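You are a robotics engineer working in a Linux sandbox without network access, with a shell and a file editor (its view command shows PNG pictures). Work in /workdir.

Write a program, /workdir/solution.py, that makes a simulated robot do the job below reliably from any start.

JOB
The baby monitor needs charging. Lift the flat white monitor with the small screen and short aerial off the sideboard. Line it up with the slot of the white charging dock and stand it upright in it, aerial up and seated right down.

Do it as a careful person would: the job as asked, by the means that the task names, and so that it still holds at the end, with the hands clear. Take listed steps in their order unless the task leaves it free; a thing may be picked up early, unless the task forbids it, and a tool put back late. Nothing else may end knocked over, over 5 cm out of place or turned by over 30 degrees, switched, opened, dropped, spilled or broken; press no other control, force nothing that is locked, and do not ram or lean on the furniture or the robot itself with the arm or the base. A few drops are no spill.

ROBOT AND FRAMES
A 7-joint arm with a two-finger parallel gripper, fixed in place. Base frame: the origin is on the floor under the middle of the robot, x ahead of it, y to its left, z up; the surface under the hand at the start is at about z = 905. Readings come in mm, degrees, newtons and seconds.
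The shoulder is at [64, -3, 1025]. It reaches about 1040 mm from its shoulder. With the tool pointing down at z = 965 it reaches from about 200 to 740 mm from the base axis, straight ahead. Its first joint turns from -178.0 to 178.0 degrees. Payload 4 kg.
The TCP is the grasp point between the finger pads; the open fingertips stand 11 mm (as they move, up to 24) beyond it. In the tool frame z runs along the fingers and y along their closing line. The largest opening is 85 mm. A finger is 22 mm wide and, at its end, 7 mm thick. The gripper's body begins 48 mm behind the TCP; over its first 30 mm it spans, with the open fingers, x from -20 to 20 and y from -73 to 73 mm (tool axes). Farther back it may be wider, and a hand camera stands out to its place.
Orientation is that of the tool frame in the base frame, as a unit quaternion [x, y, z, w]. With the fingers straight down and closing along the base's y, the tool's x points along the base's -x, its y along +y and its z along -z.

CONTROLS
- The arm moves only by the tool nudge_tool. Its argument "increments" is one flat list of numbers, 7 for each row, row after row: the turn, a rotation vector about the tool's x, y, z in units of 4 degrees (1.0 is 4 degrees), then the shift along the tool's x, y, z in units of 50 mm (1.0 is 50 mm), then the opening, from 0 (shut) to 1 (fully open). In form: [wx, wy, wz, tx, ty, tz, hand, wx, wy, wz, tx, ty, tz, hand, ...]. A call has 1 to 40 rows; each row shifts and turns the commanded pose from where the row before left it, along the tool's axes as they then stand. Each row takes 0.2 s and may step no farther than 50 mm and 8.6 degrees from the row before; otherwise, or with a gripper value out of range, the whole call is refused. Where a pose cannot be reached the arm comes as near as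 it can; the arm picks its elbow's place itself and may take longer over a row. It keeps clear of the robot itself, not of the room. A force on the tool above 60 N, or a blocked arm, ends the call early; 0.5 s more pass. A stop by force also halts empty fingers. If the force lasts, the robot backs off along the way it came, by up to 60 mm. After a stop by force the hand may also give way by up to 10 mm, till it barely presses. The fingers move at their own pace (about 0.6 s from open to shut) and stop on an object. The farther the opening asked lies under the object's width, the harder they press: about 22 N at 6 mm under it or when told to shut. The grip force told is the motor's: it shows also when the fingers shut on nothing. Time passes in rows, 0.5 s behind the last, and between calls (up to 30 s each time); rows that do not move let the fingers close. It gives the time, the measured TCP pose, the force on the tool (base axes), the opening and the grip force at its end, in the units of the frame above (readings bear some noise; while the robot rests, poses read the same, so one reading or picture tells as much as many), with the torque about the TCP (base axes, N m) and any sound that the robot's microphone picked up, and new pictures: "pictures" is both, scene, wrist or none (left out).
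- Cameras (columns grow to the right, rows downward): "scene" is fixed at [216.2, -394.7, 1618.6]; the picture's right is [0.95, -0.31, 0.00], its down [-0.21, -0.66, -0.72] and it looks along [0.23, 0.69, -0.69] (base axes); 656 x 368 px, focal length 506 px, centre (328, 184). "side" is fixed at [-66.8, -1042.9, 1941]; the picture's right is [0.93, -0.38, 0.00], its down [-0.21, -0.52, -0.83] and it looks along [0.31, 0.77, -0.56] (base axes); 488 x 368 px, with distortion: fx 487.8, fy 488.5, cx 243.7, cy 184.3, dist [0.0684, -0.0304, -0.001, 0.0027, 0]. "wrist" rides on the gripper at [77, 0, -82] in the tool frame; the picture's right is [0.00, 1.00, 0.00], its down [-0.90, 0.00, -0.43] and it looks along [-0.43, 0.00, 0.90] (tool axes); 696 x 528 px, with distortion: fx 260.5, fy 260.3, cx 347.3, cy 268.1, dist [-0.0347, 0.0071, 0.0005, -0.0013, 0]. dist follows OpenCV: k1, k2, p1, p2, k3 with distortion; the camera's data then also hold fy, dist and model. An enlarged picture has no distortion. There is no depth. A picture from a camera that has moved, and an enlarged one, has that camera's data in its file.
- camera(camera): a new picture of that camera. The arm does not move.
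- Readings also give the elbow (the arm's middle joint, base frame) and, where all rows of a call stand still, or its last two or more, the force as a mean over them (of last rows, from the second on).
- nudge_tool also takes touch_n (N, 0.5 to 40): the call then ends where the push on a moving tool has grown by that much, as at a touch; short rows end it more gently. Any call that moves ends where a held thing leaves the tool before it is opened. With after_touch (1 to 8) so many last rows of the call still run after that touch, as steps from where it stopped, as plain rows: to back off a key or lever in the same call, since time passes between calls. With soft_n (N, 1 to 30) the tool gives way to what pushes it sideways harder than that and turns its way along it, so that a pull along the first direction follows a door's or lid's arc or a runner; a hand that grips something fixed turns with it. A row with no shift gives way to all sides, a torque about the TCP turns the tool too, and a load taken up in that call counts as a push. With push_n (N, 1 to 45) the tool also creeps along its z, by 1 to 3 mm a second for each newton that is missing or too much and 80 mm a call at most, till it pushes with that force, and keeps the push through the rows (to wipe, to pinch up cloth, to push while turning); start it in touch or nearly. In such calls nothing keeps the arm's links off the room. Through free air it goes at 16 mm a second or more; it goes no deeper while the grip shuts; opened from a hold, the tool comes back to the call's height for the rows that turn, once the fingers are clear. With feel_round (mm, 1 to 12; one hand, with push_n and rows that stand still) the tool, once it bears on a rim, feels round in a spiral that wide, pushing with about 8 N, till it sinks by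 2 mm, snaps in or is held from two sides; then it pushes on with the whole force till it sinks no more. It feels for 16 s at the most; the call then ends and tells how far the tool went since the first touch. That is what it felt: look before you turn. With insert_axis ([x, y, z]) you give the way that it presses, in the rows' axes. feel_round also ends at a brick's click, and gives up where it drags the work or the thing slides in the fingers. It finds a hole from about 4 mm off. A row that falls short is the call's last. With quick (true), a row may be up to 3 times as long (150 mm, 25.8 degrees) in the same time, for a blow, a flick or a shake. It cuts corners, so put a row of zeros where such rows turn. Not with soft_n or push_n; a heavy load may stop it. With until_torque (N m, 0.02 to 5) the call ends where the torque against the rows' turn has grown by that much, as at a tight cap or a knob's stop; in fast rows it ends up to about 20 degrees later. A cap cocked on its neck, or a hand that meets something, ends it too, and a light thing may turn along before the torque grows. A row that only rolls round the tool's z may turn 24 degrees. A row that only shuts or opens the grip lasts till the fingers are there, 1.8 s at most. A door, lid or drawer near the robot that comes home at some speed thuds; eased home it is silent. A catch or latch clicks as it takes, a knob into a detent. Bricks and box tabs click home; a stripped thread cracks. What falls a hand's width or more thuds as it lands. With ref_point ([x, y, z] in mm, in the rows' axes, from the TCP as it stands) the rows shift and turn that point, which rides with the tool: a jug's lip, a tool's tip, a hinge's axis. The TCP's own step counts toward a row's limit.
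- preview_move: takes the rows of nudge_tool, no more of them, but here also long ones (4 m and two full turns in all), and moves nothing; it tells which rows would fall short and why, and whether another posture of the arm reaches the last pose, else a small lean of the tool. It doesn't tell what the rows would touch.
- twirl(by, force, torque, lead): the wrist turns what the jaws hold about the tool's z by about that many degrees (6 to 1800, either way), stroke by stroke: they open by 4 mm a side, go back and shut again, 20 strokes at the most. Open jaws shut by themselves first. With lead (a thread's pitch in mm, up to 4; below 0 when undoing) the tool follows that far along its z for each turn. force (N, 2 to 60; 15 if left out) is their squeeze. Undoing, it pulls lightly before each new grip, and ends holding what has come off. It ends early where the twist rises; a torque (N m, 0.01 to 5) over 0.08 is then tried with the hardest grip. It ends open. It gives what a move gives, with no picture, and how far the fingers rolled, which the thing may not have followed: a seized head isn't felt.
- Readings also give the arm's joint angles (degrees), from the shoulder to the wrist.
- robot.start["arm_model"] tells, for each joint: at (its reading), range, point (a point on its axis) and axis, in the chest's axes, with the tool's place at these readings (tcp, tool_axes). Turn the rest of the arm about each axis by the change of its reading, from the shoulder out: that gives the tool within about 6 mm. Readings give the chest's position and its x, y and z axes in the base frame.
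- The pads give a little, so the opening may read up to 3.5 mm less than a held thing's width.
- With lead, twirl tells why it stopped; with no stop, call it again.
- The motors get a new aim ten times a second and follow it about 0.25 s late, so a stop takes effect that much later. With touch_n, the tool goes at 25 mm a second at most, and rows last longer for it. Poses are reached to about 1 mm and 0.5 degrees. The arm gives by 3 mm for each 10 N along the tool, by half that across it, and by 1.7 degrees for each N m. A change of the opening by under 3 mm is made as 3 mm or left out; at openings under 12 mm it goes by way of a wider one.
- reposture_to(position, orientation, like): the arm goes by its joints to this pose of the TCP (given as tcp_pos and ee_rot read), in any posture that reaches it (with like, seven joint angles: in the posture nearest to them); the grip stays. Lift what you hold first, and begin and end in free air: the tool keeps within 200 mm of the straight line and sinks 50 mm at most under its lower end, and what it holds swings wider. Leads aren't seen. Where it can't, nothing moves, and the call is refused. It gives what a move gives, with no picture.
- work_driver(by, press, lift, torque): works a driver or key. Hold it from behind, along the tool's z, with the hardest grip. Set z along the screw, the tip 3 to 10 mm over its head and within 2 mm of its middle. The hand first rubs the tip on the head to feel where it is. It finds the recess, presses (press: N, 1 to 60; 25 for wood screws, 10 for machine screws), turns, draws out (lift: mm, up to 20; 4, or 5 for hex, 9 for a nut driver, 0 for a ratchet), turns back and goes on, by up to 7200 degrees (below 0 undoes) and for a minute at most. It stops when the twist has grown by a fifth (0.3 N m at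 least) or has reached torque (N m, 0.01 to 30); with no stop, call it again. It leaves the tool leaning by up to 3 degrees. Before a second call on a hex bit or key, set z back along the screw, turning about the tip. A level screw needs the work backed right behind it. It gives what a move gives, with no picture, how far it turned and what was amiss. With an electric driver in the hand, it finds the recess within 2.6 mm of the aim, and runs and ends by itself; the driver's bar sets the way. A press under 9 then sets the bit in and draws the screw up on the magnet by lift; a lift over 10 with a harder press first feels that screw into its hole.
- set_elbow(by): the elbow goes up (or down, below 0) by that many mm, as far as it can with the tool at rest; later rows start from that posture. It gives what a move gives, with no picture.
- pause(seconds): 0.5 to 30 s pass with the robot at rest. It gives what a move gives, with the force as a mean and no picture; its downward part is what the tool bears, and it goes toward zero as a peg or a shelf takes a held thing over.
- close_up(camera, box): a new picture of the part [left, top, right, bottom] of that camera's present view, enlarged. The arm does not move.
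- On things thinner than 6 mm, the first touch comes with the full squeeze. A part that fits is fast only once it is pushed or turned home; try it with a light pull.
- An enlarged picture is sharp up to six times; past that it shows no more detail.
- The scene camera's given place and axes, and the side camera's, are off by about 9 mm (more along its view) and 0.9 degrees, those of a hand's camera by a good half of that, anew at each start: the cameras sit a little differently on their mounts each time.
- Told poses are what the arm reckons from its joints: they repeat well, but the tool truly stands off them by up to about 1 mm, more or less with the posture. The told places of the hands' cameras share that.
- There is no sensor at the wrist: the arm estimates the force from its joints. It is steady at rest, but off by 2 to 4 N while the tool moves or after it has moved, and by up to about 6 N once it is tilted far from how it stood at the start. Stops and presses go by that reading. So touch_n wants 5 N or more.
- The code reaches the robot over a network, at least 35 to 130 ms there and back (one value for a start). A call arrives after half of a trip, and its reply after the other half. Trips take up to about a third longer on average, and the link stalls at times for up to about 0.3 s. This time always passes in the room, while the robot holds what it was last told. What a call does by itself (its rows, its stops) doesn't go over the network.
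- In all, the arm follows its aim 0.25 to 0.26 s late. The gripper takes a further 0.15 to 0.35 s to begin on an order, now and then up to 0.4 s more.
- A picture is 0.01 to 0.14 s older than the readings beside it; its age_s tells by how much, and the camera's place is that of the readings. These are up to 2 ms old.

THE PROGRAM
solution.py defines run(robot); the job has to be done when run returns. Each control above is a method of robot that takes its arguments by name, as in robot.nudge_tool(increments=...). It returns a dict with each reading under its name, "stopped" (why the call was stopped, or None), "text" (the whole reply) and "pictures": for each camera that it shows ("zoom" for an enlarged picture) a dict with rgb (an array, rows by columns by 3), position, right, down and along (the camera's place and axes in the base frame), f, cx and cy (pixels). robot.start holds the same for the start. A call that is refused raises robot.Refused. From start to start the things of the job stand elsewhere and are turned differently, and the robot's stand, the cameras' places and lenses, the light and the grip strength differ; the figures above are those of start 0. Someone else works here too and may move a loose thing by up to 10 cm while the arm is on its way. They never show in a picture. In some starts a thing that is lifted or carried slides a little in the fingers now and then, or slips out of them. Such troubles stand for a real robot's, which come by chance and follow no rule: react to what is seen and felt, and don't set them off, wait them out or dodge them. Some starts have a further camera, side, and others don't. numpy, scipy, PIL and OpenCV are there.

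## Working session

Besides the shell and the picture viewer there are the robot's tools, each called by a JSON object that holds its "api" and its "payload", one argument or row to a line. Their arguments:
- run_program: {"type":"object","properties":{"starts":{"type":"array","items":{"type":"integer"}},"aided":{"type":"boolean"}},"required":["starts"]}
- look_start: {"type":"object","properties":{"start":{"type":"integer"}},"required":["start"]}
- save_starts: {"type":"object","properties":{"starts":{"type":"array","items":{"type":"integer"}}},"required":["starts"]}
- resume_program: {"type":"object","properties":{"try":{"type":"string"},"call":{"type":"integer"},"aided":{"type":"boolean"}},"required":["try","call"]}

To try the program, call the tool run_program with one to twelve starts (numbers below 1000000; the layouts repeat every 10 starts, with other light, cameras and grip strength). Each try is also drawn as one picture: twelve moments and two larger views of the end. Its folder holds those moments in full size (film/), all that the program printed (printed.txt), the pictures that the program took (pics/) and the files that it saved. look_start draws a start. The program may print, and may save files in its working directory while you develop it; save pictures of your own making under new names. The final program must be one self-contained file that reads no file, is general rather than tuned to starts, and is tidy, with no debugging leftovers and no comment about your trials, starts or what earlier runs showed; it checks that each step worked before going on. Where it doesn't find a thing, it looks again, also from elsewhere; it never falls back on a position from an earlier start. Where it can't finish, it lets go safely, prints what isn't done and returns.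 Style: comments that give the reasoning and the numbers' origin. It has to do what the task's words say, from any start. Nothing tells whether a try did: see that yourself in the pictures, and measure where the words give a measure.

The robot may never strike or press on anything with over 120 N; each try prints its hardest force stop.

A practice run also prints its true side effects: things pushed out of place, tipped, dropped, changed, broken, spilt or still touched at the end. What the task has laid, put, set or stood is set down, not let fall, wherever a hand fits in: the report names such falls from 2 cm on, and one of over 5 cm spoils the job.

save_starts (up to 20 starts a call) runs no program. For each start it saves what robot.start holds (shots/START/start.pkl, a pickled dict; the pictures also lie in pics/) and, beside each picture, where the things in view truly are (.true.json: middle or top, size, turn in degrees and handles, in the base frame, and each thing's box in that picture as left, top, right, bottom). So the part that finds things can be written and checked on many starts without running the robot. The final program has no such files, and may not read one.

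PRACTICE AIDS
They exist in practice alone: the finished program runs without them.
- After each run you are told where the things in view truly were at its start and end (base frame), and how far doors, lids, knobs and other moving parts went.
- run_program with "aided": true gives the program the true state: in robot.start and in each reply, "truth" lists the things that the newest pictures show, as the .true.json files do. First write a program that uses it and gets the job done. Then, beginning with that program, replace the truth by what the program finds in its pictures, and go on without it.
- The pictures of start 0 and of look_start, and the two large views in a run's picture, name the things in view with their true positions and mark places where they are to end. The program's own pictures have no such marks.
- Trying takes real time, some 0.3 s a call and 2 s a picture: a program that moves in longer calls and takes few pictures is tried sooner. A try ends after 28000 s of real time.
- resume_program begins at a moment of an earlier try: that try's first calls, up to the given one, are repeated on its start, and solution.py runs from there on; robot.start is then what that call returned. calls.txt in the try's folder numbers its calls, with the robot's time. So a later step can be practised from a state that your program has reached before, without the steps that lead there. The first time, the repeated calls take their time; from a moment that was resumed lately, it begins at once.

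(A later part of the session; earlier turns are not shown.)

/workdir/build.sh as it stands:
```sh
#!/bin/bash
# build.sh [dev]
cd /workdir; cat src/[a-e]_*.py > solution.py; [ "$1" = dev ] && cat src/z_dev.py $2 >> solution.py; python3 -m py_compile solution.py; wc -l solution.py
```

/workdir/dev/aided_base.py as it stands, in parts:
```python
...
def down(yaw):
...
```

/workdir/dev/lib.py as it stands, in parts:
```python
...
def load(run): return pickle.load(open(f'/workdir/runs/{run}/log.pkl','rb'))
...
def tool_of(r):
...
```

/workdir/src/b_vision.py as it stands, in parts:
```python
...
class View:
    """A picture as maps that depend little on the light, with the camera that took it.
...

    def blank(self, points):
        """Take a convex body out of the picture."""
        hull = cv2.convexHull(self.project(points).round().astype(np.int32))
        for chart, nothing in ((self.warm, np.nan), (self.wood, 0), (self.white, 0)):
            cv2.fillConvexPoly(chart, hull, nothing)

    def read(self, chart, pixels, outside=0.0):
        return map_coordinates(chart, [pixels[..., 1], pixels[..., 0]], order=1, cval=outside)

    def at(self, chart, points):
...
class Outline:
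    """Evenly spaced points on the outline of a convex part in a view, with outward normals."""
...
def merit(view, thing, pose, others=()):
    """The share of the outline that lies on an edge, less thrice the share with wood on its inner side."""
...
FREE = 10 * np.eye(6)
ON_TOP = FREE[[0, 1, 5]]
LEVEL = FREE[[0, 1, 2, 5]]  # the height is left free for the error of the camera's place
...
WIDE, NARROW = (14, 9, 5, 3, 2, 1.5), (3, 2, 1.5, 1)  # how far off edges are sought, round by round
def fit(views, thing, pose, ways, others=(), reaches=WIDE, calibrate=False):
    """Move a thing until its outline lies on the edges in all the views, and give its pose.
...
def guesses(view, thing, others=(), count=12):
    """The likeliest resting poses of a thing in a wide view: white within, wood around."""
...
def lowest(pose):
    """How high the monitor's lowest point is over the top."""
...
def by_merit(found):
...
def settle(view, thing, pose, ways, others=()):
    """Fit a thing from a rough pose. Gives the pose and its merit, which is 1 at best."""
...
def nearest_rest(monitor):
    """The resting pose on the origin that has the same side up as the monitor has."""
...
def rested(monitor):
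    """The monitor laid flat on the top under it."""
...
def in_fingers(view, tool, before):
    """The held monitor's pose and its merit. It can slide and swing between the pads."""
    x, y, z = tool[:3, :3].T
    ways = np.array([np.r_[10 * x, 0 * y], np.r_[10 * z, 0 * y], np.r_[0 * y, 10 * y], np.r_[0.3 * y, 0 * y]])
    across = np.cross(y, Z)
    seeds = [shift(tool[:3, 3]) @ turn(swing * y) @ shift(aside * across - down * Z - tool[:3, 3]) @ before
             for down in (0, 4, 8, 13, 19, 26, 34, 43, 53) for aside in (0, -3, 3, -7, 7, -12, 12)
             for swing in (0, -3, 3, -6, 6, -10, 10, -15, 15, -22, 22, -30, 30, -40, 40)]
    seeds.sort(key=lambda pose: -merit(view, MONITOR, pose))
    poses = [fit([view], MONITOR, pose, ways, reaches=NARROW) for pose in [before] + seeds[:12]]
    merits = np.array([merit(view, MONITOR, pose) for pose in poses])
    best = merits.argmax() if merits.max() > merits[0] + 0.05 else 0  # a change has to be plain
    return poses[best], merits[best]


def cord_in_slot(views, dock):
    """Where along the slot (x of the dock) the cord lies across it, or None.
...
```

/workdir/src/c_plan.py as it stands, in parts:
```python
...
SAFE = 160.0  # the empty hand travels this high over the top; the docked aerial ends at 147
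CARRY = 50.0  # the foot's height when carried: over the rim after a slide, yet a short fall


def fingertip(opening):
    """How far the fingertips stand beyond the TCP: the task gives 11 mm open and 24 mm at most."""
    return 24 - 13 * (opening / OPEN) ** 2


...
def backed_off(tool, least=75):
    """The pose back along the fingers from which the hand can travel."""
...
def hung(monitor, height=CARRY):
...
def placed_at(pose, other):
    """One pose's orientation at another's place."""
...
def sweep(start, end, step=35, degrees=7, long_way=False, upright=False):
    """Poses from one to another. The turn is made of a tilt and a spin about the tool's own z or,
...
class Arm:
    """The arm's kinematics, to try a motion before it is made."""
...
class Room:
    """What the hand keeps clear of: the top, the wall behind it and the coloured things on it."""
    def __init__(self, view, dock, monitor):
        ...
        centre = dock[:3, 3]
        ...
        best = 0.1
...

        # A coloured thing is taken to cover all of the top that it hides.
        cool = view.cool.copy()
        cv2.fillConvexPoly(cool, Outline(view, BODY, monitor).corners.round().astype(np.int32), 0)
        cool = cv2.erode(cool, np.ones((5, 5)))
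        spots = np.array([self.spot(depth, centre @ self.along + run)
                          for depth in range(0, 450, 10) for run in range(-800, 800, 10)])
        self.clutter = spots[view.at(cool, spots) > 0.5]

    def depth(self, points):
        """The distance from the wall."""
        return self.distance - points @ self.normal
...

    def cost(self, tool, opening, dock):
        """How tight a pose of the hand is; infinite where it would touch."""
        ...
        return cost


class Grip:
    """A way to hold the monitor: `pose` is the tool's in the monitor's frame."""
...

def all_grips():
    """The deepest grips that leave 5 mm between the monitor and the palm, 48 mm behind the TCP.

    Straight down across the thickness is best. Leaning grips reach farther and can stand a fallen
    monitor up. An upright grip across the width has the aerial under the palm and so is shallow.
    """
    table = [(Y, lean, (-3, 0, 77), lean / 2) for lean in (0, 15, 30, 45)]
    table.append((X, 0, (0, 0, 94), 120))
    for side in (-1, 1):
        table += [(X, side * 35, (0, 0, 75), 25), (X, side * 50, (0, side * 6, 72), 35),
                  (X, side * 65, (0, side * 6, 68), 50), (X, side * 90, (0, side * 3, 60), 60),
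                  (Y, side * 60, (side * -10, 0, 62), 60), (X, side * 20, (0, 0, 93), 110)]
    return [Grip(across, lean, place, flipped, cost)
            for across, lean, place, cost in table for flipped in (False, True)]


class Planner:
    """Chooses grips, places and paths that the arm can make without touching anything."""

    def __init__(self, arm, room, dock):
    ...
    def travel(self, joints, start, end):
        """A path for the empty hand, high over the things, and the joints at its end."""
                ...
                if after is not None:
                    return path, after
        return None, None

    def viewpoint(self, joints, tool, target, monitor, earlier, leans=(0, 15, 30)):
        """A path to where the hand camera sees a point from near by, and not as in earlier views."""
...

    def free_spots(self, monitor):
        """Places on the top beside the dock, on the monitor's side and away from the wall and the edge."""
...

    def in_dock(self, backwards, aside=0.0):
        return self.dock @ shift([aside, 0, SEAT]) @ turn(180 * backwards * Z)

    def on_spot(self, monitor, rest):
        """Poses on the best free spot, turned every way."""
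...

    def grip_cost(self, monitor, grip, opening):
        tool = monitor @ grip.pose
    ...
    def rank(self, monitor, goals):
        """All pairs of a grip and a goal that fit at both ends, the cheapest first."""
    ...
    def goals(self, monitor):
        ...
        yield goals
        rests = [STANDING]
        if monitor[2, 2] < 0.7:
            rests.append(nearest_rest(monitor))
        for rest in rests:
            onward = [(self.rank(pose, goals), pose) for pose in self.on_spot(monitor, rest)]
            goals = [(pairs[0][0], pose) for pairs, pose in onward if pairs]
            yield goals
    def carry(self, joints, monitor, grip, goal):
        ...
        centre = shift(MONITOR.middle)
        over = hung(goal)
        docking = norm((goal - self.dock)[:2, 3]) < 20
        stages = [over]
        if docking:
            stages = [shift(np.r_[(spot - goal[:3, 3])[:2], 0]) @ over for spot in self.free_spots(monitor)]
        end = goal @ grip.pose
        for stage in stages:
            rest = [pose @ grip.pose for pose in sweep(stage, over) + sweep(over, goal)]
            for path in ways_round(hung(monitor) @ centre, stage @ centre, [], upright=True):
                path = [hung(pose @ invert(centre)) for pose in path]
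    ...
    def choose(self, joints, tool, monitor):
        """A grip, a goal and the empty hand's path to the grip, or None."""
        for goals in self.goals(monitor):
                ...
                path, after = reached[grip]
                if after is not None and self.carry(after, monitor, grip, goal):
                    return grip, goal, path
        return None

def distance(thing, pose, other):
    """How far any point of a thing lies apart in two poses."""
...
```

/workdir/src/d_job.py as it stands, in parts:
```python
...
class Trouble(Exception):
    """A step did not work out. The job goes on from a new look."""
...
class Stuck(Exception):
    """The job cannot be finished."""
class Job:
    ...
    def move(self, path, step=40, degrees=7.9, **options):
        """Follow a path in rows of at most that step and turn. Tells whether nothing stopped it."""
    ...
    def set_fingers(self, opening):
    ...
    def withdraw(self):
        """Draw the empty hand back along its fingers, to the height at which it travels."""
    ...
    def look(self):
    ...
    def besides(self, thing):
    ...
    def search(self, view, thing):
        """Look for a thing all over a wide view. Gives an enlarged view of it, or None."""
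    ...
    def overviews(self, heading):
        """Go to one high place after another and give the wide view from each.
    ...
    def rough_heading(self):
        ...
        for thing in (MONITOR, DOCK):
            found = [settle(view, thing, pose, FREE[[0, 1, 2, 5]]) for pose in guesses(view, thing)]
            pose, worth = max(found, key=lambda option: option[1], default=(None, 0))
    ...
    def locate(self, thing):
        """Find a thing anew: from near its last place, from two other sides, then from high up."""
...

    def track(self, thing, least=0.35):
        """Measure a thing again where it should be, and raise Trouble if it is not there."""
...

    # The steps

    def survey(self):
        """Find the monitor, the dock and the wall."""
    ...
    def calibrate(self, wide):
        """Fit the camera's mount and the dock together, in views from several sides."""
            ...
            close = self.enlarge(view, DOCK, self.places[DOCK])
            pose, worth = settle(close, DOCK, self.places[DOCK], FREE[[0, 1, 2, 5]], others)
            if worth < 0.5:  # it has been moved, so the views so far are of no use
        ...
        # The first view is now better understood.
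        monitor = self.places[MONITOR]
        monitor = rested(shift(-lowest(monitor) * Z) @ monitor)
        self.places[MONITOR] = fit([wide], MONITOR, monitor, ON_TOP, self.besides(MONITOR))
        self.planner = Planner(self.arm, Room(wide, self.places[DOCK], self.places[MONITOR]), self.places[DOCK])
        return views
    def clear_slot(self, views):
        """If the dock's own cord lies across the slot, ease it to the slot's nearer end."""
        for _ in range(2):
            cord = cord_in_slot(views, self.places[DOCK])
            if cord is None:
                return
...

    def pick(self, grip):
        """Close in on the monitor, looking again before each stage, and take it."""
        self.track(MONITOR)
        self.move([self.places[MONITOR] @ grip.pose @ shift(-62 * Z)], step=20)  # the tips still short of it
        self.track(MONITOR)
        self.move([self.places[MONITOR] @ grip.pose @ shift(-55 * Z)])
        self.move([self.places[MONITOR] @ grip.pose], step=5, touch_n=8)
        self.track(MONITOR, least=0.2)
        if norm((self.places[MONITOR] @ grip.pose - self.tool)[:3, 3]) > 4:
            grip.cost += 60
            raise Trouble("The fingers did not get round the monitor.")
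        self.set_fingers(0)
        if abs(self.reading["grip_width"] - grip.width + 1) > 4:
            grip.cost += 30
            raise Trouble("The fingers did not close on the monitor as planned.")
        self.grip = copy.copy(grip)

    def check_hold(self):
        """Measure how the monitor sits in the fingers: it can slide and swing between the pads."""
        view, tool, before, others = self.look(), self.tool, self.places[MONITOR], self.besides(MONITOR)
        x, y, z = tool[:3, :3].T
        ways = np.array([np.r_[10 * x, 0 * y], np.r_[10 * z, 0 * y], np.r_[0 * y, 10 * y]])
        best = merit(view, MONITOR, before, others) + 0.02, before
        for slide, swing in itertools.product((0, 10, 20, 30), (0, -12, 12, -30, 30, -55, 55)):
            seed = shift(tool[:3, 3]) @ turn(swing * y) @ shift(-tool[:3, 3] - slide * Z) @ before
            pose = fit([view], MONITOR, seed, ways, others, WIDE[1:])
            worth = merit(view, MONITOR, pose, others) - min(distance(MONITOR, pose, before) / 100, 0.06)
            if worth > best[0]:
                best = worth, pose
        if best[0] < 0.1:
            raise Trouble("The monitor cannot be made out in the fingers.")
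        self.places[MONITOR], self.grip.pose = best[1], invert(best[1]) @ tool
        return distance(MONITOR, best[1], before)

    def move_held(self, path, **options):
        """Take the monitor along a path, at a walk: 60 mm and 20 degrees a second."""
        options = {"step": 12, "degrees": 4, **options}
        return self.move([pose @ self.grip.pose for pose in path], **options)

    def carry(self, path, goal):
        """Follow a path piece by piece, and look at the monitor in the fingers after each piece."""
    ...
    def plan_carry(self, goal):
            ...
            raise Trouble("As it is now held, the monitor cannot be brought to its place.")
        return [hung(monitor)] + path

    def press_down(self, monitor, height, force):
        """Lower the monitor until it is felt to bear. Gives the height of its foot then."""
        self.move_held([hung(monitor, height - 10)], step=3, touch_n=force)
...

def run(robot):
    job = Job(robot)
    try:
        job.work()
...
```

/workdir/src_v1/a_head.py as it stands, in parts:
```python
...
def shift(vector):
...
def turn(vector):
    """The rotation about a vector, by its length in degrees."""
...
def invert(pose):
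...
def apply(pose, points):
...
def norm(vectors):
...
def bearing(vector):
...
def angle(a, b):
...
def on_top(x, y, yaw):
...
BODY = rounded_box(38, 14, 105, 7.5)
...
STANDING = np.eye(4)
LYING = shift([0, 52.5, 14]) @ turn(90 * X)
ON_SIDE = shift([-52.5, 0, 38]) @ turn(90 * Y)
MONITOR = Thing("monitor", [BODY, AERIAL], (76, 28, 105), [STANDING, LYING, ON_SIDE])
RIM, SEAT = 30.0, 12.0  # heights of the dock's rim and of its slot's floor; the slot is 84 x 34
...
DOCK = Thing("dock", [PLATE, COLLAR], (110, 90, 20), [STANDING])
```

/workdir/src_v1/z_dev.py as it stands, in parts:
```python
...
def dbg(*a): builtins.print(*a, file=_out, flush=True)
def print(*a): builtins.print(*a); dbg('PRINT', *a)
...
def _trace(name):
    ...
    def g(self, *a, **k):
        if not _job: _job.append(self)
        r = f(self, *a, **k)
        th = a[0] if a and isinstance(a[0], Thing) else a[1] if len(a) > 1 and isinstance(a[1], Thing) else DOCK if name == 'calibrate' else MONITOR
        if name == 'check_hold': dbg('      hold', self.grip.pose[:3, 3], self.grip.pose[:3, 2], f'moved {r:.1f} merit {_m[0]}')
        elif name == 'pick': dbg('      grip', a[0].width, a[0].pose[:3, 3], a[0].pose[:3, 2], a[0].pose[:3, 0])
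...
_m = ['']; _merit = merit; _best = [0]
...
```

```bash
cd /workdir; python3 - <<'EOF'
def edit(p,pairs):
    s=open(p).read()
    for old,new in pairs:
        if isinstance(old,tuple):
            a=s.index(old[0]); b=s.index(old[1],a) if old[1] else len(s); s=s[:a]+new+s[b:]
        else:
            assert s.count(old)==1,(s.count(old),old); s=s.replace(old,new)
    open(p,'w').write(s)
import inspect
open('/workdir/dev/edit.py','w').write('''def edit(p,pairs):
    p='/workdir/src/'+p; s=open(p).read()
    for old,new in pairs:
        if isinstance(old,tuple):
            a=s.index(old[0]); b=s.index(old[1],a) if old[1] else len(s); s=s[:a]+new+s[b:]
        else:
            assert s.count(old)==1,(s.count(old),old); s=s.replace(old,new)
    open(p,'w').write(s)
''')
exec(open('/workdir/dev/edit.py').read())
edit('b_vision.py',[
("for down in (0, 4, 8, 13, 19, 26, 34, 43, 53) for aside","for down in (0, -5, -11, 4, 8, 13, 19, 26, 34, 43, 53) for aside"),
(("    def blank(","    def read("),""),
])
edit('c_plan.py',[
(("CARRY = 50.0","\n\ndef fingertip"),'''CARRY = RIM + 5  # the foot's height when carried: just over all that is on the way
OVER = RIM + 20  # its height when crossing the rim, with room for a slide in the fingers
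'''),
('''        self.clutter = spots[view.at(cool, spots) > 0.5]
''','''        self.clutter = spots[view.at(cool, spots) > 0.5]
        self.view, self.wood = view, view.wood.copy()
        cv2.fillConvexPoly(self.wood, hidden, 1)
'''),
('''        cool = view.cool.copy()
        cv2.fillConvexPoly(cool, Outline(view, BODY, monitor).corners.round().astype(np.int32), 0)
''','''        cool, hidden = view.cool.copy(), Outline(view, BODY, monitor).corners.round().astype(np.int32)
        cv2.fillConvexPoly(cool, hidden, 0)
'''),
('''    def cost(self, tool, opening, dock):''','''    def covered(self, spot):
        """The share of the top round a spot that is not bare wood; the cord covers about 0.06."""
        patch = np.array(list(itertools.product(np.arange(-45, 46, 3.0), np.arange(-45, 46, 3.0), [0])))
        return 1 - self.view.at(self.wood, spot + patch).mean()

    def cost(self, tool, opening, dock):'''),
(("def all_grips","class Planner"),'''def all_grips():
    """The deepest grips that keep the body within 33 mm behind the TCP, where the fingers' links
    begin to close in, and the aerial 5 mm from the palm.

    Straight down across the thickness is best. Leaning grips reach farther and can stand a fallen
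    monitor up. An upright grip across the width has the aerial under the palm and so is shallow.
    """
    table = [(Y, 0, (-3, 0, 77), 0), (Y, 15, (-4, 0, 79), 8), (Y, 30, (-9, 0, 82), 20), (Y, 45, (-12, 0, 83), 35),
             (X, 0, (0, 0, 94), 120)]
    for side in (-1, 1):
        table += [(X, side * 20, (0, 0, 93), 110), (X, side * 35, (0, 0, 75), 25),
                  (X, side * 50, (0, side * 6, 72), 35), (X, side * 65, (0, side * 6, 68), 50),
                  (X, side * 90, (0, side * 3, 60), 60), (X, side * 120, (0, side * 6, 45), 80),
                  (Y, side * 60, (side * -17, 0, 72), 70)]
    return [Grip(across, lean, place, flipped, cost)
            for across, lean, place, cost in table for flipped in (False, True)]


'''),
(("    def free_spots","    def in_dock"),'''    def free_spots(self, monitor, radius):
        """Bare places round the dock, on the monitor's side and away from the wall and the edge."""
        room, dock, middle = self.room, self.dock[:3, 3], apply(monitor, MONITOR.middle)
        deepest = max(280, room.depth(middle))
        side = np.copysign(1, (middle - dock) @ room.along) * room.along

        def cost(spot):
            depth = room.depth(spot)
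            unfit = depth < 130 or depth > deepest or (spot - dock) @ side < -40
            return 1000 * (unfit + min(room.covered(spot), 0.1)) + norm(spot - middle) + abs(depth - 230)

        return sorted((dock + radius * turn(heading * Z)[:3, 0] for heading in range(0, 360, 20)), key=cost)[:3]

'''),
(("    def on_spot","    def grip_cost"),""),
('''        rests = [STANDING]
        if monitor[2, 2] < 0.7:
            rests.append(nearest_rest(monitor))
        for rest in rests:
            onward = [(self.rank(pose, goals), pose) for pose in self.on_spot(monitor, rest)]
''','''        spot = shift(self.free_spots(monitor, RESTING)[0])
        for rest in [STANDING] + [nearest_rest(monitor)] * (monitor[2, 2] < 0.7).item():
            poses = [spot @ turn(yaw * Z) @ rest for yaw in range(0, 360, 30)]
            onward = [(self.rank(pose, goals), pose) for pose in poses]
'''),
('''        over = hung(goal)
        docking = norm((goal - self.dock)[:2, 3]) < 20
        stages = [over]
        if docking:
            stages = [shift(np.r_[(spot - goal[:3, 3])[:2], 0]) @ over for spot in self.free_spots(monitor)]
        end = goal @ grip.pose
        for stage in stages:
            rest = [pose @ grip.pose for pose in sweep(stage, over) + sweep(over, goal)]
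''','''        ends = [[hung(goal), goal]]
        if self.gap(goal) < 20:
            stages = [placed_at(goal, shift(spot)) for spot in self.free_spots(monitor, WAITING)]
            ends = [[hung(stage), hung(stage, OVER), hung(goal, OVER), goal] for stage in stages]
        end = goal @ grip.pose
        for poses in ends:
            stage = poses[0]
            rest = [pose @ grip.pose for a, b in zip(poses, poses[1:]) for pose in sweep(a, b)]
'''),
('''                    return path
        return None

    def choose''','''                    return [hung(monitor)] + path
        return None

    def choose'''),
('''"""A grip, a goal and the empty hand's path to the grip, or None."""''','''"""A grip, a goal, the empty hand's path to the grip and the monitor's path, or None."""'''),
('''                if after is not None and self.carry(after, monitor, grip, goal):
                    return grip, goal, path
''','''                onward = after is not None and self.carry(after, monitor, grip, goal)
                if onward:
                    return grip, goal, path, onward
'''),
('''    def in_dock(''','''    def gap(self, monitor):
        """The level distance from the monitor's middle to the dock's."""
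        return norm((apply(monitor, MONITOR.middle) - self.dock[:3, 3])[:2])

    def in_dock('''),
('''

def fingertip''','''# Distances from the dock's middle. The corners of the dock and of the monitor take up 112 mm.
WAITING, RESTING = 125.0, 155.0  # where the monitor is checked before it goes in; where it is set down


def fingertip'''),
])
edit('d_job.py',[
(("    def track(","    # The steps"),'''    def track(self, thing):
        """Measure a thing again where it should be, and raise Trouble if it is not there."""
        view, others, before = self.look(), self.besides(thing), self.places[thing]
        near, far = (fit([view], thing, before, ON_TOP, others, reaches) for reaches in (NARROW, WIDE))
        pose, worth = by_merit([(near, merit(view, thing, near, others)),
                                (far, merit(view, thing, far, others) - 0.1)])[0]
        if worth < 0.3 or distance(thing, pose, before) > 15:
            self.search(view, thing)  # to keep clear of its new place
            raise Trouble(f"The {thing.name} is no longer where it was.")
        self.places[thing] = pose
        self.planner.dock = self.places[DOCK]

'''),
("[settle(view, thing, pose, FREE[[0, 1, 2, 5]]) for pose in guesses(view, thing)]","[settle(view, thing, pose, LEVEL) for pose in guesses(view, thing)]"),
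("self.places[DOCK], FREE[[0, 1, 2, 5]], others)","self.places[DOCK], LEVEL, others)"),
('''        monitor = self.places[MONITOR]
        monitor = rested(shift(-lowest(monitor) * Z) @ monitor)
        self.places[MONITOR] = fit([wide], MONITOR, monitor, ON_TOP, self.besides(MONITOR))
''','''        self.places[MONITOR] = fit([wide], MONITOR, rested(self.places[MONITOR]), ON_TOP, self.besides(MONITOR))
'''),
('''        for _ in range(2):
            cord = cord_in_slot(views, self.places[DOCK])
''','''        if self.planner.gap(self.places[MONITOR]) < WAITING:  # no room for the hand
            return
        for _ in range(2):
            cord = cord_in_slot(views, self.places[DOCK])
'''),
(("    def pick(","\n\ndef run("),'''    def pick(self, grip):
        """Close in on the monitor, looking again before each stage, and take it."""
        self.track(MONITOR)
        self.move([self.places[MONITOR] @ grip.pose @ shift(-62 * Z)], step=20)  # the tips still short of it
        self.track(MONITOR)
        self.move([self.places[MONITOR] @ grip.pose @ shift(-55 * Z)])
        self.move([self.places[MONITOR] @ grip.pose], step=5, touch_n=8)
        self.track(MONITOR)
        if norm((self.places[MONITOR] @ grip.pose - self.tool)[:3, 3]) > 5:
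            raise Trouble("The fingers did not get round the monitor.")
        self.set_fingers(0)
        if not -5 < self.reading["grip_width"] - grip.width < 2.5:  # the pads give up to 3.5 mm
            raise Trouble("The fingers did not close on the monitor as planned.")
        self.grip = copy.copy(grip)

    def check_hold(self):
        """Measure how the monitor sits in the fingers. Gives how far it has moved in them."""
        before = self.places[MONITOR]
        pose, worth = in_fingers(self.look(), self.tool, before)
        if worth < 0.3:
            raise Trouble("The monitor cannot be made out in the fingers.")
        self.places[MONITOR], self.grip.pose = pose, invert(pose) @ self.tool
        # With the TCP beyond the monitor's body, less than half of the pads is on it.
        if lowest(pose) < 3 or (np.abs(self.grip.pose[:3, 3] - MONITOR.middle) > [38, 14, 52]).any():
            raise Trouble("The monitor has slid too far in the fingers.")
        return distance(MONITOR, pose, before)

    def move_held(self, path, **options):
        """Take the monitor along a path, at a walk: 50 mm and 20 degrees a second."""
        options = {"step": 10, "degrees": 4, **options}
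        return self.move([pose @ self.grip.pose for pose in path], **options)

    def carry(self, path, goal):
        """Lift the monitor and follow a path piece by piece, with a look at the hold after each."""
        count = 1
        while path:
            if not self.move_held(path[:count]):
                raise Trouble("Something was in the monitor's way.")
            path, count = path[count:], 6
            if self.check_hold() > 5:
                print("The monitor has slid in the fingers; allowing for it.")
                path = self.planner.carry(self.joints, self.places[MONITOR], self.grip, goal)
                if path is None:
                    raise Trouble("As it is now held, the monitor cannot be brought to its place.")

    def press_down(self, monitor, height, force):
        """Lower the monitor until it is felt to bear. Gives the height of its foot then."""
        self.move_held([hung(monitor, height - 10)], step=3, touch_n=force)
        return lowest(self.places[MONITOR])

    def lift_aside(self, spot):
        """Take the monitor up out of the dock's reach and over to a spot on the top."""
        raised = hung(self.places[MONITOR], max(lowest(self.places[MONITOR]), OVER))
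        self.move_held([raised, shift(np.r_[(spot - apply(raised, MONITOR.middle))[:2], 0]) @ raised])

    def insert(self, backwards):
        """From the free spot: over the slot, line up, and down until it stands on the slot's floor."""
        spot = apply(self.places[MONITOR], MONITOR.middle)
        for aside in self.aside + np.array([0, 0, -2, 2]):
            goal = self.planner.in_dock(backwards)
            self.move_held([hung(placed_at(goal, self.places[MONITOR]), OVER), hung(goal, OVER)], step=14)
            self.track(DOCK)
            goal = self.planner.in_dock(backwards, np.clip(aside, -4, 4))
            self.move_held([hung(goal, RIM + 8)], step=4, touch_n=8)
            # A second push adds to the first, to pass a corner that catches on the rim or the cord.
            # If that ends well within the collar, the monitor has only slid a little and is down.
            if self.press_down(goal, SEAT, 8) < SEAT + 3 or self.press_down(goal, SEAT, 14) < SEAT + 8:
                return
            print("The monitor did not go right down; lifting it to try again.")
            self.lift_aside(spot)
            self.check_hold()
        raise Trouble("The monitor does not go into the slot.")

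    def let_go(self):
        opening, self.grip = self.grip.opening, None
        self.set_fingers(opening)
        self.move([backed_off(self.tool)], step=15)

    def put_down(self):
        """Set the monitor flat on the top, where it is or else beside the dock, and let go."""
        if lowest(self.places[MONITOR]) > 3:
            if self.planner.gap(self.places[MONITOR]) < WAITING - 10:
                self.lift_aside(self.planner.free_spots(self.places[MONITOR], RESTING)[0])
            monitor = self.places[MONITOR]
            if self.move_held([hung(rested(monitor), lowest(monitor))], touch_n=6):
                self.press_down(rested(monitor), -10, 6)
        self.let_go()

    def transfer(self):
        """Bring the monitor into the dock or, if one grip cannot do that, one stage nearer."""
        choice = self.planner.choose(self.joints, self.tool, self.places[MONITOR])
        if choice is None:  # the arm's posture may be the reason
            for _ in itertools.islice(self.overviews(bearing(self.places[MONITOR][:3, 3])), 2):
                choice = self.planner.choose(self.joints, self.tool, self.places[MONITOR])
                if choice:
                    break
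            else:
                raise Stuck("there is no way to take the monitor where it is")
        grip, goal, approach, path = choice
        try:
            self.travel(approach)
            self.pick(grip)
        except Trouble:
            grip.cost += 40  # another grip gets its turn
            raise
        self.carry([hung(self.places[MONITOR])] + path[1:], goal)
        if self.planner.gap(goal) < 20:
            self.insert(backwards=goal[:3, 0] @ self.places[DOCK][:3, 0] < 0)
        elif self.press_down(goal, 0, 6) > 5:
            raise Trouble("The monitor met something on the way down.")
        self.let_go()

    def seated(self):
        """Find the monitor with the hand clear of it, and tell whether it stands in the slot.

        It has 4 and 3 mm of play there, and a fit errs by 2 mm.
        """
        self.withdraw()
        self.locate(MONITOR)
        if self.planner.gap(self.places[MONITOR]) > 20:
            return False
        self.track(DOCK)
        inside = invert(self.places[DOCK]) @ self.places[MONITOR]
        return (np.abs(inside[:3, 3] - SEAT * Z) < [8, 6, 4]).all() and angle(inside[:3, 2], Z) < 8

    def work(self):
        views = self.calibrate(self.survey())
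        for attempt in range(16):
            try:
                if self.grip:
                    self.put_down()
                if attempt:
                    if self.seated():
                        return
                    views = [self.locate(DOCK)]
                self.clear_slot(views)
                self.transfer()
            except Trouble as trouble:
                print(trouble)
        raise Stuck("it would not go in after many tries")
'''),
])
EOF
./build.sh dev; cat dev/t_room.py | head -50
```

```text
1281 solution.py
exec(open('/workdir/dev/lib.py').read())
for run in [f[5:-8] for f in sorted(glob.glob('runs/004_*/log.pkl'))]+['003_start8']:
    log=load(run); T={}; last=None; Zs=[]
    for r in log:
        T=truth(r,T)
        if r['tag']=='survey': w=white_of(r['pictures']['wrist']); wide=View(r['pictures']['wrist'],w,np.eye(4)); T0=T; rs=r
        if r['tag']=='zoom_wrist': Zs.append((last['tag'],r['pictures']['zoom'],T,last))
        elif 'tcp_pos' in r: last=r
    Zs=[z for z in Zs if z[0]=='dockview']; cord='-'
    if Zs:
        V=[View(z[1],w,np.eye(4)) for z in Zs]
        d=fit(V,DOCK,T0['d'],ON_TOP,calibrate=True); wide.mount=V[0].mount; cord=cord_in_slot(V,d)
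    t0=time.time(); room=Room(wide,T0['d'],T0['m']); t1=time.time()
    arm=Arm(log[0]); P=Planner(arm,room,T0['d'])
    c=P.choose(np.array(rs['joint angles']),tool_of(rs),T0['m'])
    g=c[0]
    print(run,'cord',cord,'wall',round(bearing(room.normal),1),round(room.distance),len(room.clutter),(room.clutter@room.along).min().round() if len(room.clutter) else '',f'{t1-t0:.1f} {time.time()-t1:.1f}',g.width,g.pose[:3,3],g.pose[:3,2],'cam',g.pose[:3,0],err(c[1],T0['d'])[[2,5]],len(c[2]))
```

```bash
cd /workdir; cat > dev/t_plan.py <<'EOF'
exec(open('/workdir/dev/data.py').read())
kind=sys.argv[1]; N=int(sys.argv[2]); rng=np.random.default_rng(int(sys.argv[3]))
runs=['013_start0','013_start1','012_start2']+[f'013_start{k}' for k in range(3,10)]
if len(sys.argv)>4: runs=[runs[int(k)] for k in sys.argv[4]]
for run in runs:
    log=load(run); k=max(i for i,r in enumerate(log) if r['tag']=='survey/overviews'); c=[i for i,r in enumerate(log) if r['tag']=='travel' or r['tag'].startswith('clear')][0]
    r=log[c]; wide=View(log[k]['pictures']['wrist'],r['white'],r['mount']); D,M=r['places']['dock'],r['places']['monitor']
    room=Room(wide,D,M); arm=Arm(log[0]); rs=log[k-1]; res=[]
    for n in range(N):
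        P=Planner(arm,room,D)
        while True:
            spot=P.free_spots(M,WAITING)[0]; u=rng.random()
            p=M[:3,3]*u+spot*(1-u)+np.r_[rng.normal(0,45,2),0]
            rest={'s':STANDING,'l':[LYING,shift([0,-52.5,14])@turn(-90*X)][n%2],'o':[ON_SIDE,shift([52.5,0,38])@turn(-90*Y)][n%2]}[kind]
            m=on_top(p[0],p[1],rng.uniform(0,360))@rest
            if 110<P.gap(m) and 60<room.depth(p)<410: break
        if kind=='s' and n==0: m=M
        m0=m; chain=[]; t0=time.time()
        for st in range(4):
            ch=P.choose(np.array(rs['joint angles']),tool_of(rs),m)
            if ch is None: chain.append('FAIL'); break
            g,goal=ch[:2]; m=goal
            chain.append(f"{g.width}/{angle(g.pose[:3,2],-Z):.0f}"+('D' if P.gap(m)<20 else 'S' if m[2,2]>.9 else 'L'))
            if P.gap(m)<20: break
        else: chain.append('LOOP')
        mid=apply(m0,MONITOR.middle)
        res.append('>'.join(chain)+(f"[r{norm(mid[:2]):.0f} gap{P.gap(m0):.0f} top{(bearing(m0[:3,2] if kind!='s' else m0[:3,0])-bearing(mid)+180)%360-180:.0f}]" if chain[-1] in('FAIL','LOOP') else '')+(f'({time.time()-t0:.0f}s)' if time.time()-t0>15 else ''))
    print(run[-1],' '.join(res),flush=True)
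EOF
(timeout 550 python3 dev/t_plan.py s 10 1 > /tmp/s.txt 2>&1 &  timeout 550 python3 dev/t_plan.py l 8 1 > /tmp/l.txt 2>&1; wait); cat /tmp/s.txt; echo; cat /tmp/l.txt
```

```text
0 28/0D 28/0D 28/0D 28/0D 28/0D 28/0D 28/15D 28/0D 28/0D 28/0D
1 28/15D 28/0D 28/0D 28/0D 28/0D 28/15D 28/0D 28/0D 28/0D 28/0D
2 28/0D 28/0D 28/0D 28/0D 28/0D 28/0D 28/0D 28/0D 28/0D 28/0D
3 28/15D 28/15D 28/30D 28/30D 28/15D 28/15D 28/15D 28/15D 28/45D 28/30D
4 76/50D 76/35D 76/50D 76/50D 76/35D 76/50D 76/20D 76/50D 76/50D 76/35D
5 28/0D 28/0D 28/0D 28/0D 28/0D 28/0D 28/0D 28/0D 28/0D 28/0D
6 76/35D 28/0D 28/0D 28/0D 28/0D 28/0D 28/0D 28/0D 28/0D 28/0D
7 28/0D 28/0D 28/0D 28/0D 28/0D 28/0D 28/15D 28/0D 28/0D 28/0D
8 76/50D 76/35D 28/0D 28/0D 28/0D 28/0D 76/35D 28/0D 28/0D 28/15D
9 28/0D 28/0D 28/0D 28/0D 28/0D 28/0D 28/15D 28/0D 28/0D 28/0D

0 76/50D 76/50D 76/65S>28/0D 76/50D 76/90L>76/50D 76/65S>28/0D 76/90L>76/50D 76/90L>76/50D
1 76/50D 76/50D 76/120L>76/65D 76/90L>76/50D 76/90L>76/50D 76/90L>76/50D 76/50D 76/90L>76/50D
2 76/90L>76/50D 76/90L>76/50D 76/50D 76/50D 76/50D 76/90L>76/50D 76/65D 76/65D
3 76/90L>76/50S>28/30D 76/90L>76/50S>28/45D 76/90L>76/50S>28/30D 76/65S>28/45D 76/50S>28/30D 76/50S>28/45D 76/90L>76/50S>28/30D 76/65S>28/45D
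4 76/90L>76/50D 76/65D 76/50D 76/50D 76/50D 76/50D 76/65D 76/50D
5 76/65D 76/90L>76/50D 76/65D 76/50D 76/50D 76/90L>76/50D 76/90L>76/50D 76/65D
6 76/50D 76/50D 76/90L>76/50D 76/50D 76/65S>28/0D 76/50D 76/50D 76/65S>28/0D
7 76/90L>76/50D 76/50D 76/90L>76/50D 76/50D 76/65D 76/90L>76/50D 76/50D 76/65D
8 76/50D 76/50D 76/65D 76/90L>76/50D 76/50D 76/90L>76/50D 76/90L>76/50D 76/50D
9 76/50D 76/90L>76/50D 76/65S>28/15D 76/50D 76/90L>76/50D 76/50D 76/90L>76/50D 76/50D
```

```bash
cd /workdir; python3 - <<'EOF'
exec(open('/workdir/dev/edit.py').read())
edit('z_dev.py',[
("        r = f(self, *a, **k)\n","""        try: r = f(self, *a, **k)
        except Trouble:
            if name == 'check_hold': dbg('      hold', self.grip.pose[:3, 3], self.grip.pose[:3, 2], f'foot {lowest(self.places[MONITOR]):.1f} moved 99 merit {_m[0]}')
            if name == 'track': dbg('      track FAILED', a[0].name, _m[0])
            raise
"""),
("f'moved {r:.1f} merit {_m[0]}')","f'foot {lowest(self.places[MONITOR]):.1f} moved {r:.1f} merit {_m[0]}')"),
])
EOF
./build.sh dev
```

```text
1285 solution.py
```

{"api": "run_program", "payload": {
  "starts": [20,21,22,23,24,25,26,27,28,29],
  "aided": true
}}

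```text
start 20: the program ran to its end; ended at 45 s after 33 calls; force stops 0; side effects: none; picture: runs/014_start20/film.png
truly, at the start (base frame, mm): baby monitor middle [576.0, 15.0, 972.0], turned -51.0 degrees; baby monitor dock top [535.0, 162.0, 917.0], turned -73.0 degrees; baby monitor dock middle [535.0, 162.0, 920.0], turned -73.0 degrees; monitor dock plug middle [742.0, 219.0, 1045.0], turned -45.0 degrees; monitor dock cord middle [684.0, 175.0, 934.0]
truly, at the end (base frame, mm): baby monitor middle [536.0, 161.0, 984.0], turned -73.0 degrees; baby monitor dock top [535.0, 162.0, 917.0], turned -73.0 degrees; baby monitor dock middle [535.0, 162.0, 920.0], turned -73.0 degrees; monitor dock cord middle [684.0, 175.0, 934.0]; monitor dock plug middle [742.0, 219.0, 1045.0], turned -45.0 degrees; monitor dock socket switch middle [780.0, 195.0, 1065.0], turned to 20.0 degrees (shut 0.0, open 20.0)
truly, parts that move: monitor dock socket switch turns from 0 (shut) to 20 (open) degrees: 20 at the start, 20 to 20 on the way, 20 at the end; sideboard drawer slides from 0 (shut) to 260 (open) mm: 0 at the start, 0 to 0 on the way, 0 at the end
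The monitor stands in its dock, seated right down.

start 21: the program ran to its end; ended at 76 s after 47 calls; force stops 0; side effects: none; picture: runs/014_start21/film.png
truly, at the start (base frame, mm): baby monitor middle [659.0, -134.0, 972.0], turned -61.0 degrees; baby monitor dock top [571.0, 127.0, 917.0], turned 38.0 degrees; baby monitor dock middle [571.0, 127.0, 920.0], turned 38.0 degrees; monitor dock cord middle [662.0, 183.0, 948.0]
truly, at the end (base frame, mm): baby monitor middle [573.0, 127.0, 984.0], turned 38.0 degrees; baby monitor dock top [571.0, 127.0, 917.0], turned 38.0 degrees; monitor dock cord middle [662.0, 183.0, 948.0]; baby monitor dock middle [571.0, 127.0, 920.0], turned 38.0 degrees; monitor dock plug middle [778.0, 184.0, 1045.0], turned -45.0 degrees; monitor dock socket switch middle [815.0, 159.0, 1065.0], turned to 20.0 degrees (shut 0.0, open 20.0)
truly, parts that move: monitor dock socket switch turns from 0 (shut) to 20 (open) degrees: 20 at the start, 20 to 20 on the way, 20 at the end; sideboard drawer slides from 0 (shut) to 260 (open) mm: 0 at the start, 0 to 0 on the way, 0 at the end
The monitor stands in its dock, seated right down.

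start 22: the program ran to its end; ended at 52 s after 37 calls; force stops 0; side effects: none; picture: runs/014_start22/film.png
truly, at the start (base frame, mm): baby monitor middle [532.0, -10.0, 972.0], turned 12.0 degrees; baby monitor dock top [605.0, 138.0, 917.0], turned 56.0 degrees
truly, at the end (base frame, mm): baby monitor middle [606.0, 138.0, 984.0], turned 56.0 degrees; baby monitor dock top [605.0, 138.0, 917.0], turned 56.0 degrees; monitor dock plug middle [742.0, 219.0, 1045.0], turned -45.0 degrees; monitor dock cord middle [662.0, 213.0, 932.0]; baby monitor dock middle [605.0, 138.0, 920.0], turned 56.0 degrees; monitor dock socket switch middle [780.0, 195.0, 1065.0], turned to 20.0 degrees (shut 0.0, open 20.0)
truly, parts that move: monitor dock socket switch turns from 0 (shut) to 20 (open) degrees: 20 at the start, 20 to 20 on the way, 20 at the end; sideboard drawer slides from 0 (shut) to 260 (open) mm: 0 at the start, 0 to 0 on the way, 0 at the end
The monitor has slid in the fingers; allowing for it.
The monitor stands in its dock, seated right down.

start 23: the program ran to its end; ended at 83 s after 57 calls; force stops 0; side effects: none; picture: runs/014_start23/film.png
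truly, at the start (base frame, mm): baby monitor middle [525.0, 4.0, 972.0], turned -168.0 degrees; baby monitor dock top [642.0, 232.0, 917.0], turned 39.0 degrees
truly, at the end (base frame, mm): baby monitor middle [643.0, 231.0, 984.0], turned 39.0 degrees; baby monitor dock top [642.0, 232.0, 917.0], turned 39.0 degrees; monitor dock plug middle [742.0, 219.0, 1045.0], turned -45.0 degrees; monitor dock socket switch middle [780.0, 195.0, 1065.0], turned to 20.0 degrees (shut 0.0, open 20.0); monitor dock cord middle [673.0, 285.0, 954.0]; baby monitor dock middle [642.0, 232.0, 920.0], turned 39.0 degrees
truly, parts that move: monitor dock socket switch turns from 0 (shut) to 20 (open) degrees: 20 at the start, 20 to 20 on the way, 20 at the end; sideboard drawer slides from 0 (shut) to 260 (open) mm: 0 at the start, 0 to 0 on the way, 0 at the end
The monitor has slid too far in the fingers.
The monitor stands in its dock, seated right down.

start 24: the program ran to its end; ended at 86 s after 57 calls; force stops 0; side effects: none; picture: runs/014_start24/film.png
truly, at the start (base frame, mm): baby monitor middle [547.0, -58.0, 972.0], turned 34.0 degrees; baby monitor dock top [798.0, 49.0, 917.0], turned 120.0 degrees
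truly, at the end (base frame, mm): baby monitor middle [796.0, 49.0, 984.0], turned 119.0 degrees; baby monitor dock top [798.0, 49.0, 917.0], turned 120.0 degrees; monitor dock socket switch middle [815.0, 159.0, 1065.0], turned to 20.0 degrees (shut 0.0, open 20.0); monitor dock plug middle [778.0, 184.0, 1045.0], turned -45.0 degrees; baby monitor dock middle [798.0, 49.0, 920.0], turned 120.0 degrees; monitor dock cord middle [759.0, 128.0, 932.0]; sideboard drawer middle [795.0, -195.0, 751.0], slid to 0.0 (shut 0.0, open 260.0)
truly, parts that move: monitor dock socket switch turns from 0 (shut) to 20 (open) degrees: 20 at the start, 20 to 20 on the way, 20 at the end; sideboard drawer slides from 0 (shut) to 260 (open) mm: 0 at the start, 0 to 0 on the way, 0 at the end; radio volume knob turns from 0 (shut) to 270 (open) degrees: 0 at the start, 0 to 0 on the way, 0 at the end
The monitor has slid too far in the fingers.
The monitor has slid in the fingers; allowing for it.
The monitor stands in its dock, seated right down.

start 25: the program ran to its end; ended at 102 s after 79 calls; force stops 0; side effects: none; picture: runs/014_start25/film.png
truly, at the start (base frame, mm): baby monitor middle [540.0, -15.0, 972.0], turned -81.0 degrees; baby monitor dock top [535.0, 162.0, 917.0], turned 40.0 degrees; baby monitor dock middle [535.0, 162.0, 920.0], turned 40.0 degrees
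truly, at the end (base frame, mm): baby monitor middle [536.0, 162.0, 984.0], turned 40.0 degrees; baby monitor dock top [535.0, 162.0, 917.0], turned 40.0 degrees; monitor dock cord middle [625.0, 218.0, 949.0]; baby monitor dock middle [535.0, 162.0, 920.0], turned 40.0 degrees; monitor dock plug middle [742.0, 219.0, 1045.0], turned -45.0 degrees; monitor dock socket switch middle [780.0, 195.0, 1065.0], turned to 20.0 degrees (shut 0.0, open 20.0)
truly, parts that move: monitor dock socket switch turns from 0 (shut) to 20 (open) degrees: 20 at the start, 20 to 20 on the way, 20 at the end; sideboard drawer slides from 0 (shut) to 260 (open) mm: 0 at the start, 0 to 0 on the way, 0 at the end
The monitor has slid too far in the fingers.
The monitor has slid too far in the fingers.
The monitor stands in its dock, seated right down.

start 26: the program ran to its end; ended at 80 s after 38 calls; force stops 0; side effects: none; picture: runs/014_start26/film.png
truly, at the start (base frame, mm): baby monitor middle [680.0, -265.0, 972.0], turned 127.0 degrees; baby monitor dock top [589.0, 152.0, 917.0], turned 98.0 degrees; baby monitor dock middle [589.0, 152.0, 920.0], turned 98.0 degrees; monitor dock cord middle [628.0, 202.0, 950.0]; monitor dock plug middle [742.0, 219.0, 1045.0], turned -45.0 degrees; monitor dock socket switch middle [780.0, 195.0, 1065.0], turned to 20.0 degrees (shut 0.0, open 20.0)
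truly, at the end (base frame, mm): baby monitor middle [589.0, 153.0, 985.0], turned 99.0 degrees; baby monitor dock top [589.0, 152.0, 917.0], turned 98.0 degrees; baby monitor dock middle [589.0, 152.0, 920.0], turned 98.0 degrees; monitor dock cord middle [628.0, 202.0, 950.0]; monitor dock plug middle [742.0, 219.0, 1045.0], turned -45.0 degrees; monitor dock socket switch middle [780.0, 195.0, 1065.0], turned to 20.0 degrees (shut 0.0, open 20.0)
truly, parts that move: monitor dock socket switch turns from 0 (shut) to 20 (open) degrees: 20 at the start, 20 to 20 on the way, 20 at the end; sideboard drawer slides from 0 (shut) to 260 (open) mm: 0 at the start, 0 to 0 on the way, 0 at the end; radio volume knob turns from 0 (shut) to 270 (open) degrees: 0 at the start, 0 to 0 on the way, 0 at the end; radio tuning knob turns from 0 (shut) to 270 (open) degrees: 0 at the start, 0 to 0 on the way, 0 at the end
The monitor stands in its dock, seated right down.

start 27: the program ran to its end; ended at 100 s after 64 calls; force stops 0; side effects: none; picture: runs/014_start27/film.png
truly, at the start (base frame, mm): baby monitor middle [581.0, -42.0, 972.0], turned -6.0 degrees; baby monitor dock top [623.0, 116.0, 917.0], turned 73.0 degrees
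truly, at the end (base frame, mm): baby monitor middle [623.0, 117.0, 984.0], turned 73.0 degrees; baby monitor dock top [623.0, 116.0, 917.0], turned 73.0 degrees; monitor dock cord middle [675.0, 175.0, 941.0]; baby monitor dock middle [623.0, 116.0, 920.0], turned 73.0 degrees; monitor dock plug middle [778.0, 184.0, 1045.0], turned -45.0 degrees; monitor dock socket switch middle [815.0, 159.0, 1065.0], turned to 20.0 degrees (shut 0.0, open 20.0)
truly, parts that move: monitor dock socket switch turns from 0 (shut) to 20 (open) degrees: 20 at the start, 20 to 20 on the way, 20 at the end; sideboard drawer slides from 0 (shut) to 260 (open) mm: 0 at the start, 0 to 0 on the way, 0 at the end
The monitor has slid too far in the fingers.
The monitor stands in its dock, seated right down.

start 28: the program ran to its end; ended at 62 s after 39 calls; force stops 0; side effects: none; picture: runs/014_start28/film.png
truly, at the start (base frame, mm): baby monitor middle [701.0, -180.0, 972.0], turned -153.0 degrees; baby monitor dock top [538.0, 163.0, 917.0], turned 173.0 degrees; baby monitor dock middle [538.0, 163.0, 920.0], turned 173.0 degrees; monitor dock cord middle [633.0, 160.0, 960.0]; monitor dock plug middle [742.0, 219.0, 1045.0], turned -45.0 degrees; monitor dock socket switch middle [780.0, 195.0, 1065.0], turned to 20.0 degrees (shut 0.0, open 20.0)
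truly, at the end (base frame, mm): baby monitor middle [539.0, 164.0, 984.0], turned -6.0 degrees; baby monitor dock top [538.0, 163.0, 917.0], turned 173.0 degrees; monitor dock cord middle [633.0, 160.0, 960.0]; baby monitor dock middle [538.0, 163.0, 920.0], turned 173.0 degrees; monitor dock plug middle [742.0, 219.0, 1045.0], turned -45.0 degrees; monitor dock socket switch middle [780.0, 195.0, 1065.0], turned to 20.0 degrees (shut 0.0, open 20.0)
truly, parts that move: monitor dock socket switch turns from 0 (shut) to 20 (open) degrees: 20 at the start, 20 to 20 on the way, 20 at the end; radio volume knob turns from 0 (shut) to 270 (open) degrees: 0 at the start, 0 to 0 on the way, 0 at the end; radio tuning knob turns from 0 (shut) to 270 (open) degrees: 0 at the start, 0 to 0 on the way, 0 at the end
The monitor stands in its dock, seated right down.

start 29: the program ran to its end; ended at 112 s after 74 calls; force stops 0; side effects: none; picture: runs/014_start29/film.png
truly, at the start (base frame, mm): baby monitor middle [470.0, 324.0, 972.0], turned -42.0 degrees; baby monitor dock top [309.0, 523.0, 917.0], turned 145.0 degrees; baby monitor dock middle [309.0, 523.0, 920.0], turned 145.0 degrees; monitor dock cord middle [309.0, 585.0, 950.0]; monitor dock plug middle [370.0, 679.0, 1045.0], turned 0.0 degrees
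truly, at the end (base frame, mm): baby monitor middle [310.0, 522.0, 984.0], turned 140.0 degrees; baby monitor dock top [306.0, 523.0, 917.0], turned 142.0 degrees; monitor dock cord middle [307.0, 586.0, 950.0]; baby monitor dock middle [306.0, 523.0, 920.0], turned 142.0 degrees; monitor dock plug middle [370.0, 679.0, 1045.0], turned 0.0 degrees; monitor dock socket switch middle [414.0, 689.0, 1065.0], turned to 20.0 degrees (shut 0.0, open 20.0)
truly, parts that move: monitor dock socket switch turns from 0 (shut) to 20 (open) degrees: 20 at the start, 20 to 20 on the way, 20 at the end; sideboard drawer slides from 0 (shut) to 260 (open) mm: 0 at the start, 0 to 0 on the way, 0 at the end
The cord lies across the slot; moving it aside.
The monitor has slid too far in the fingers.
The monitor has slid in the fingers; allowing for it.
The monitor stands in its dock, seated right down.
```

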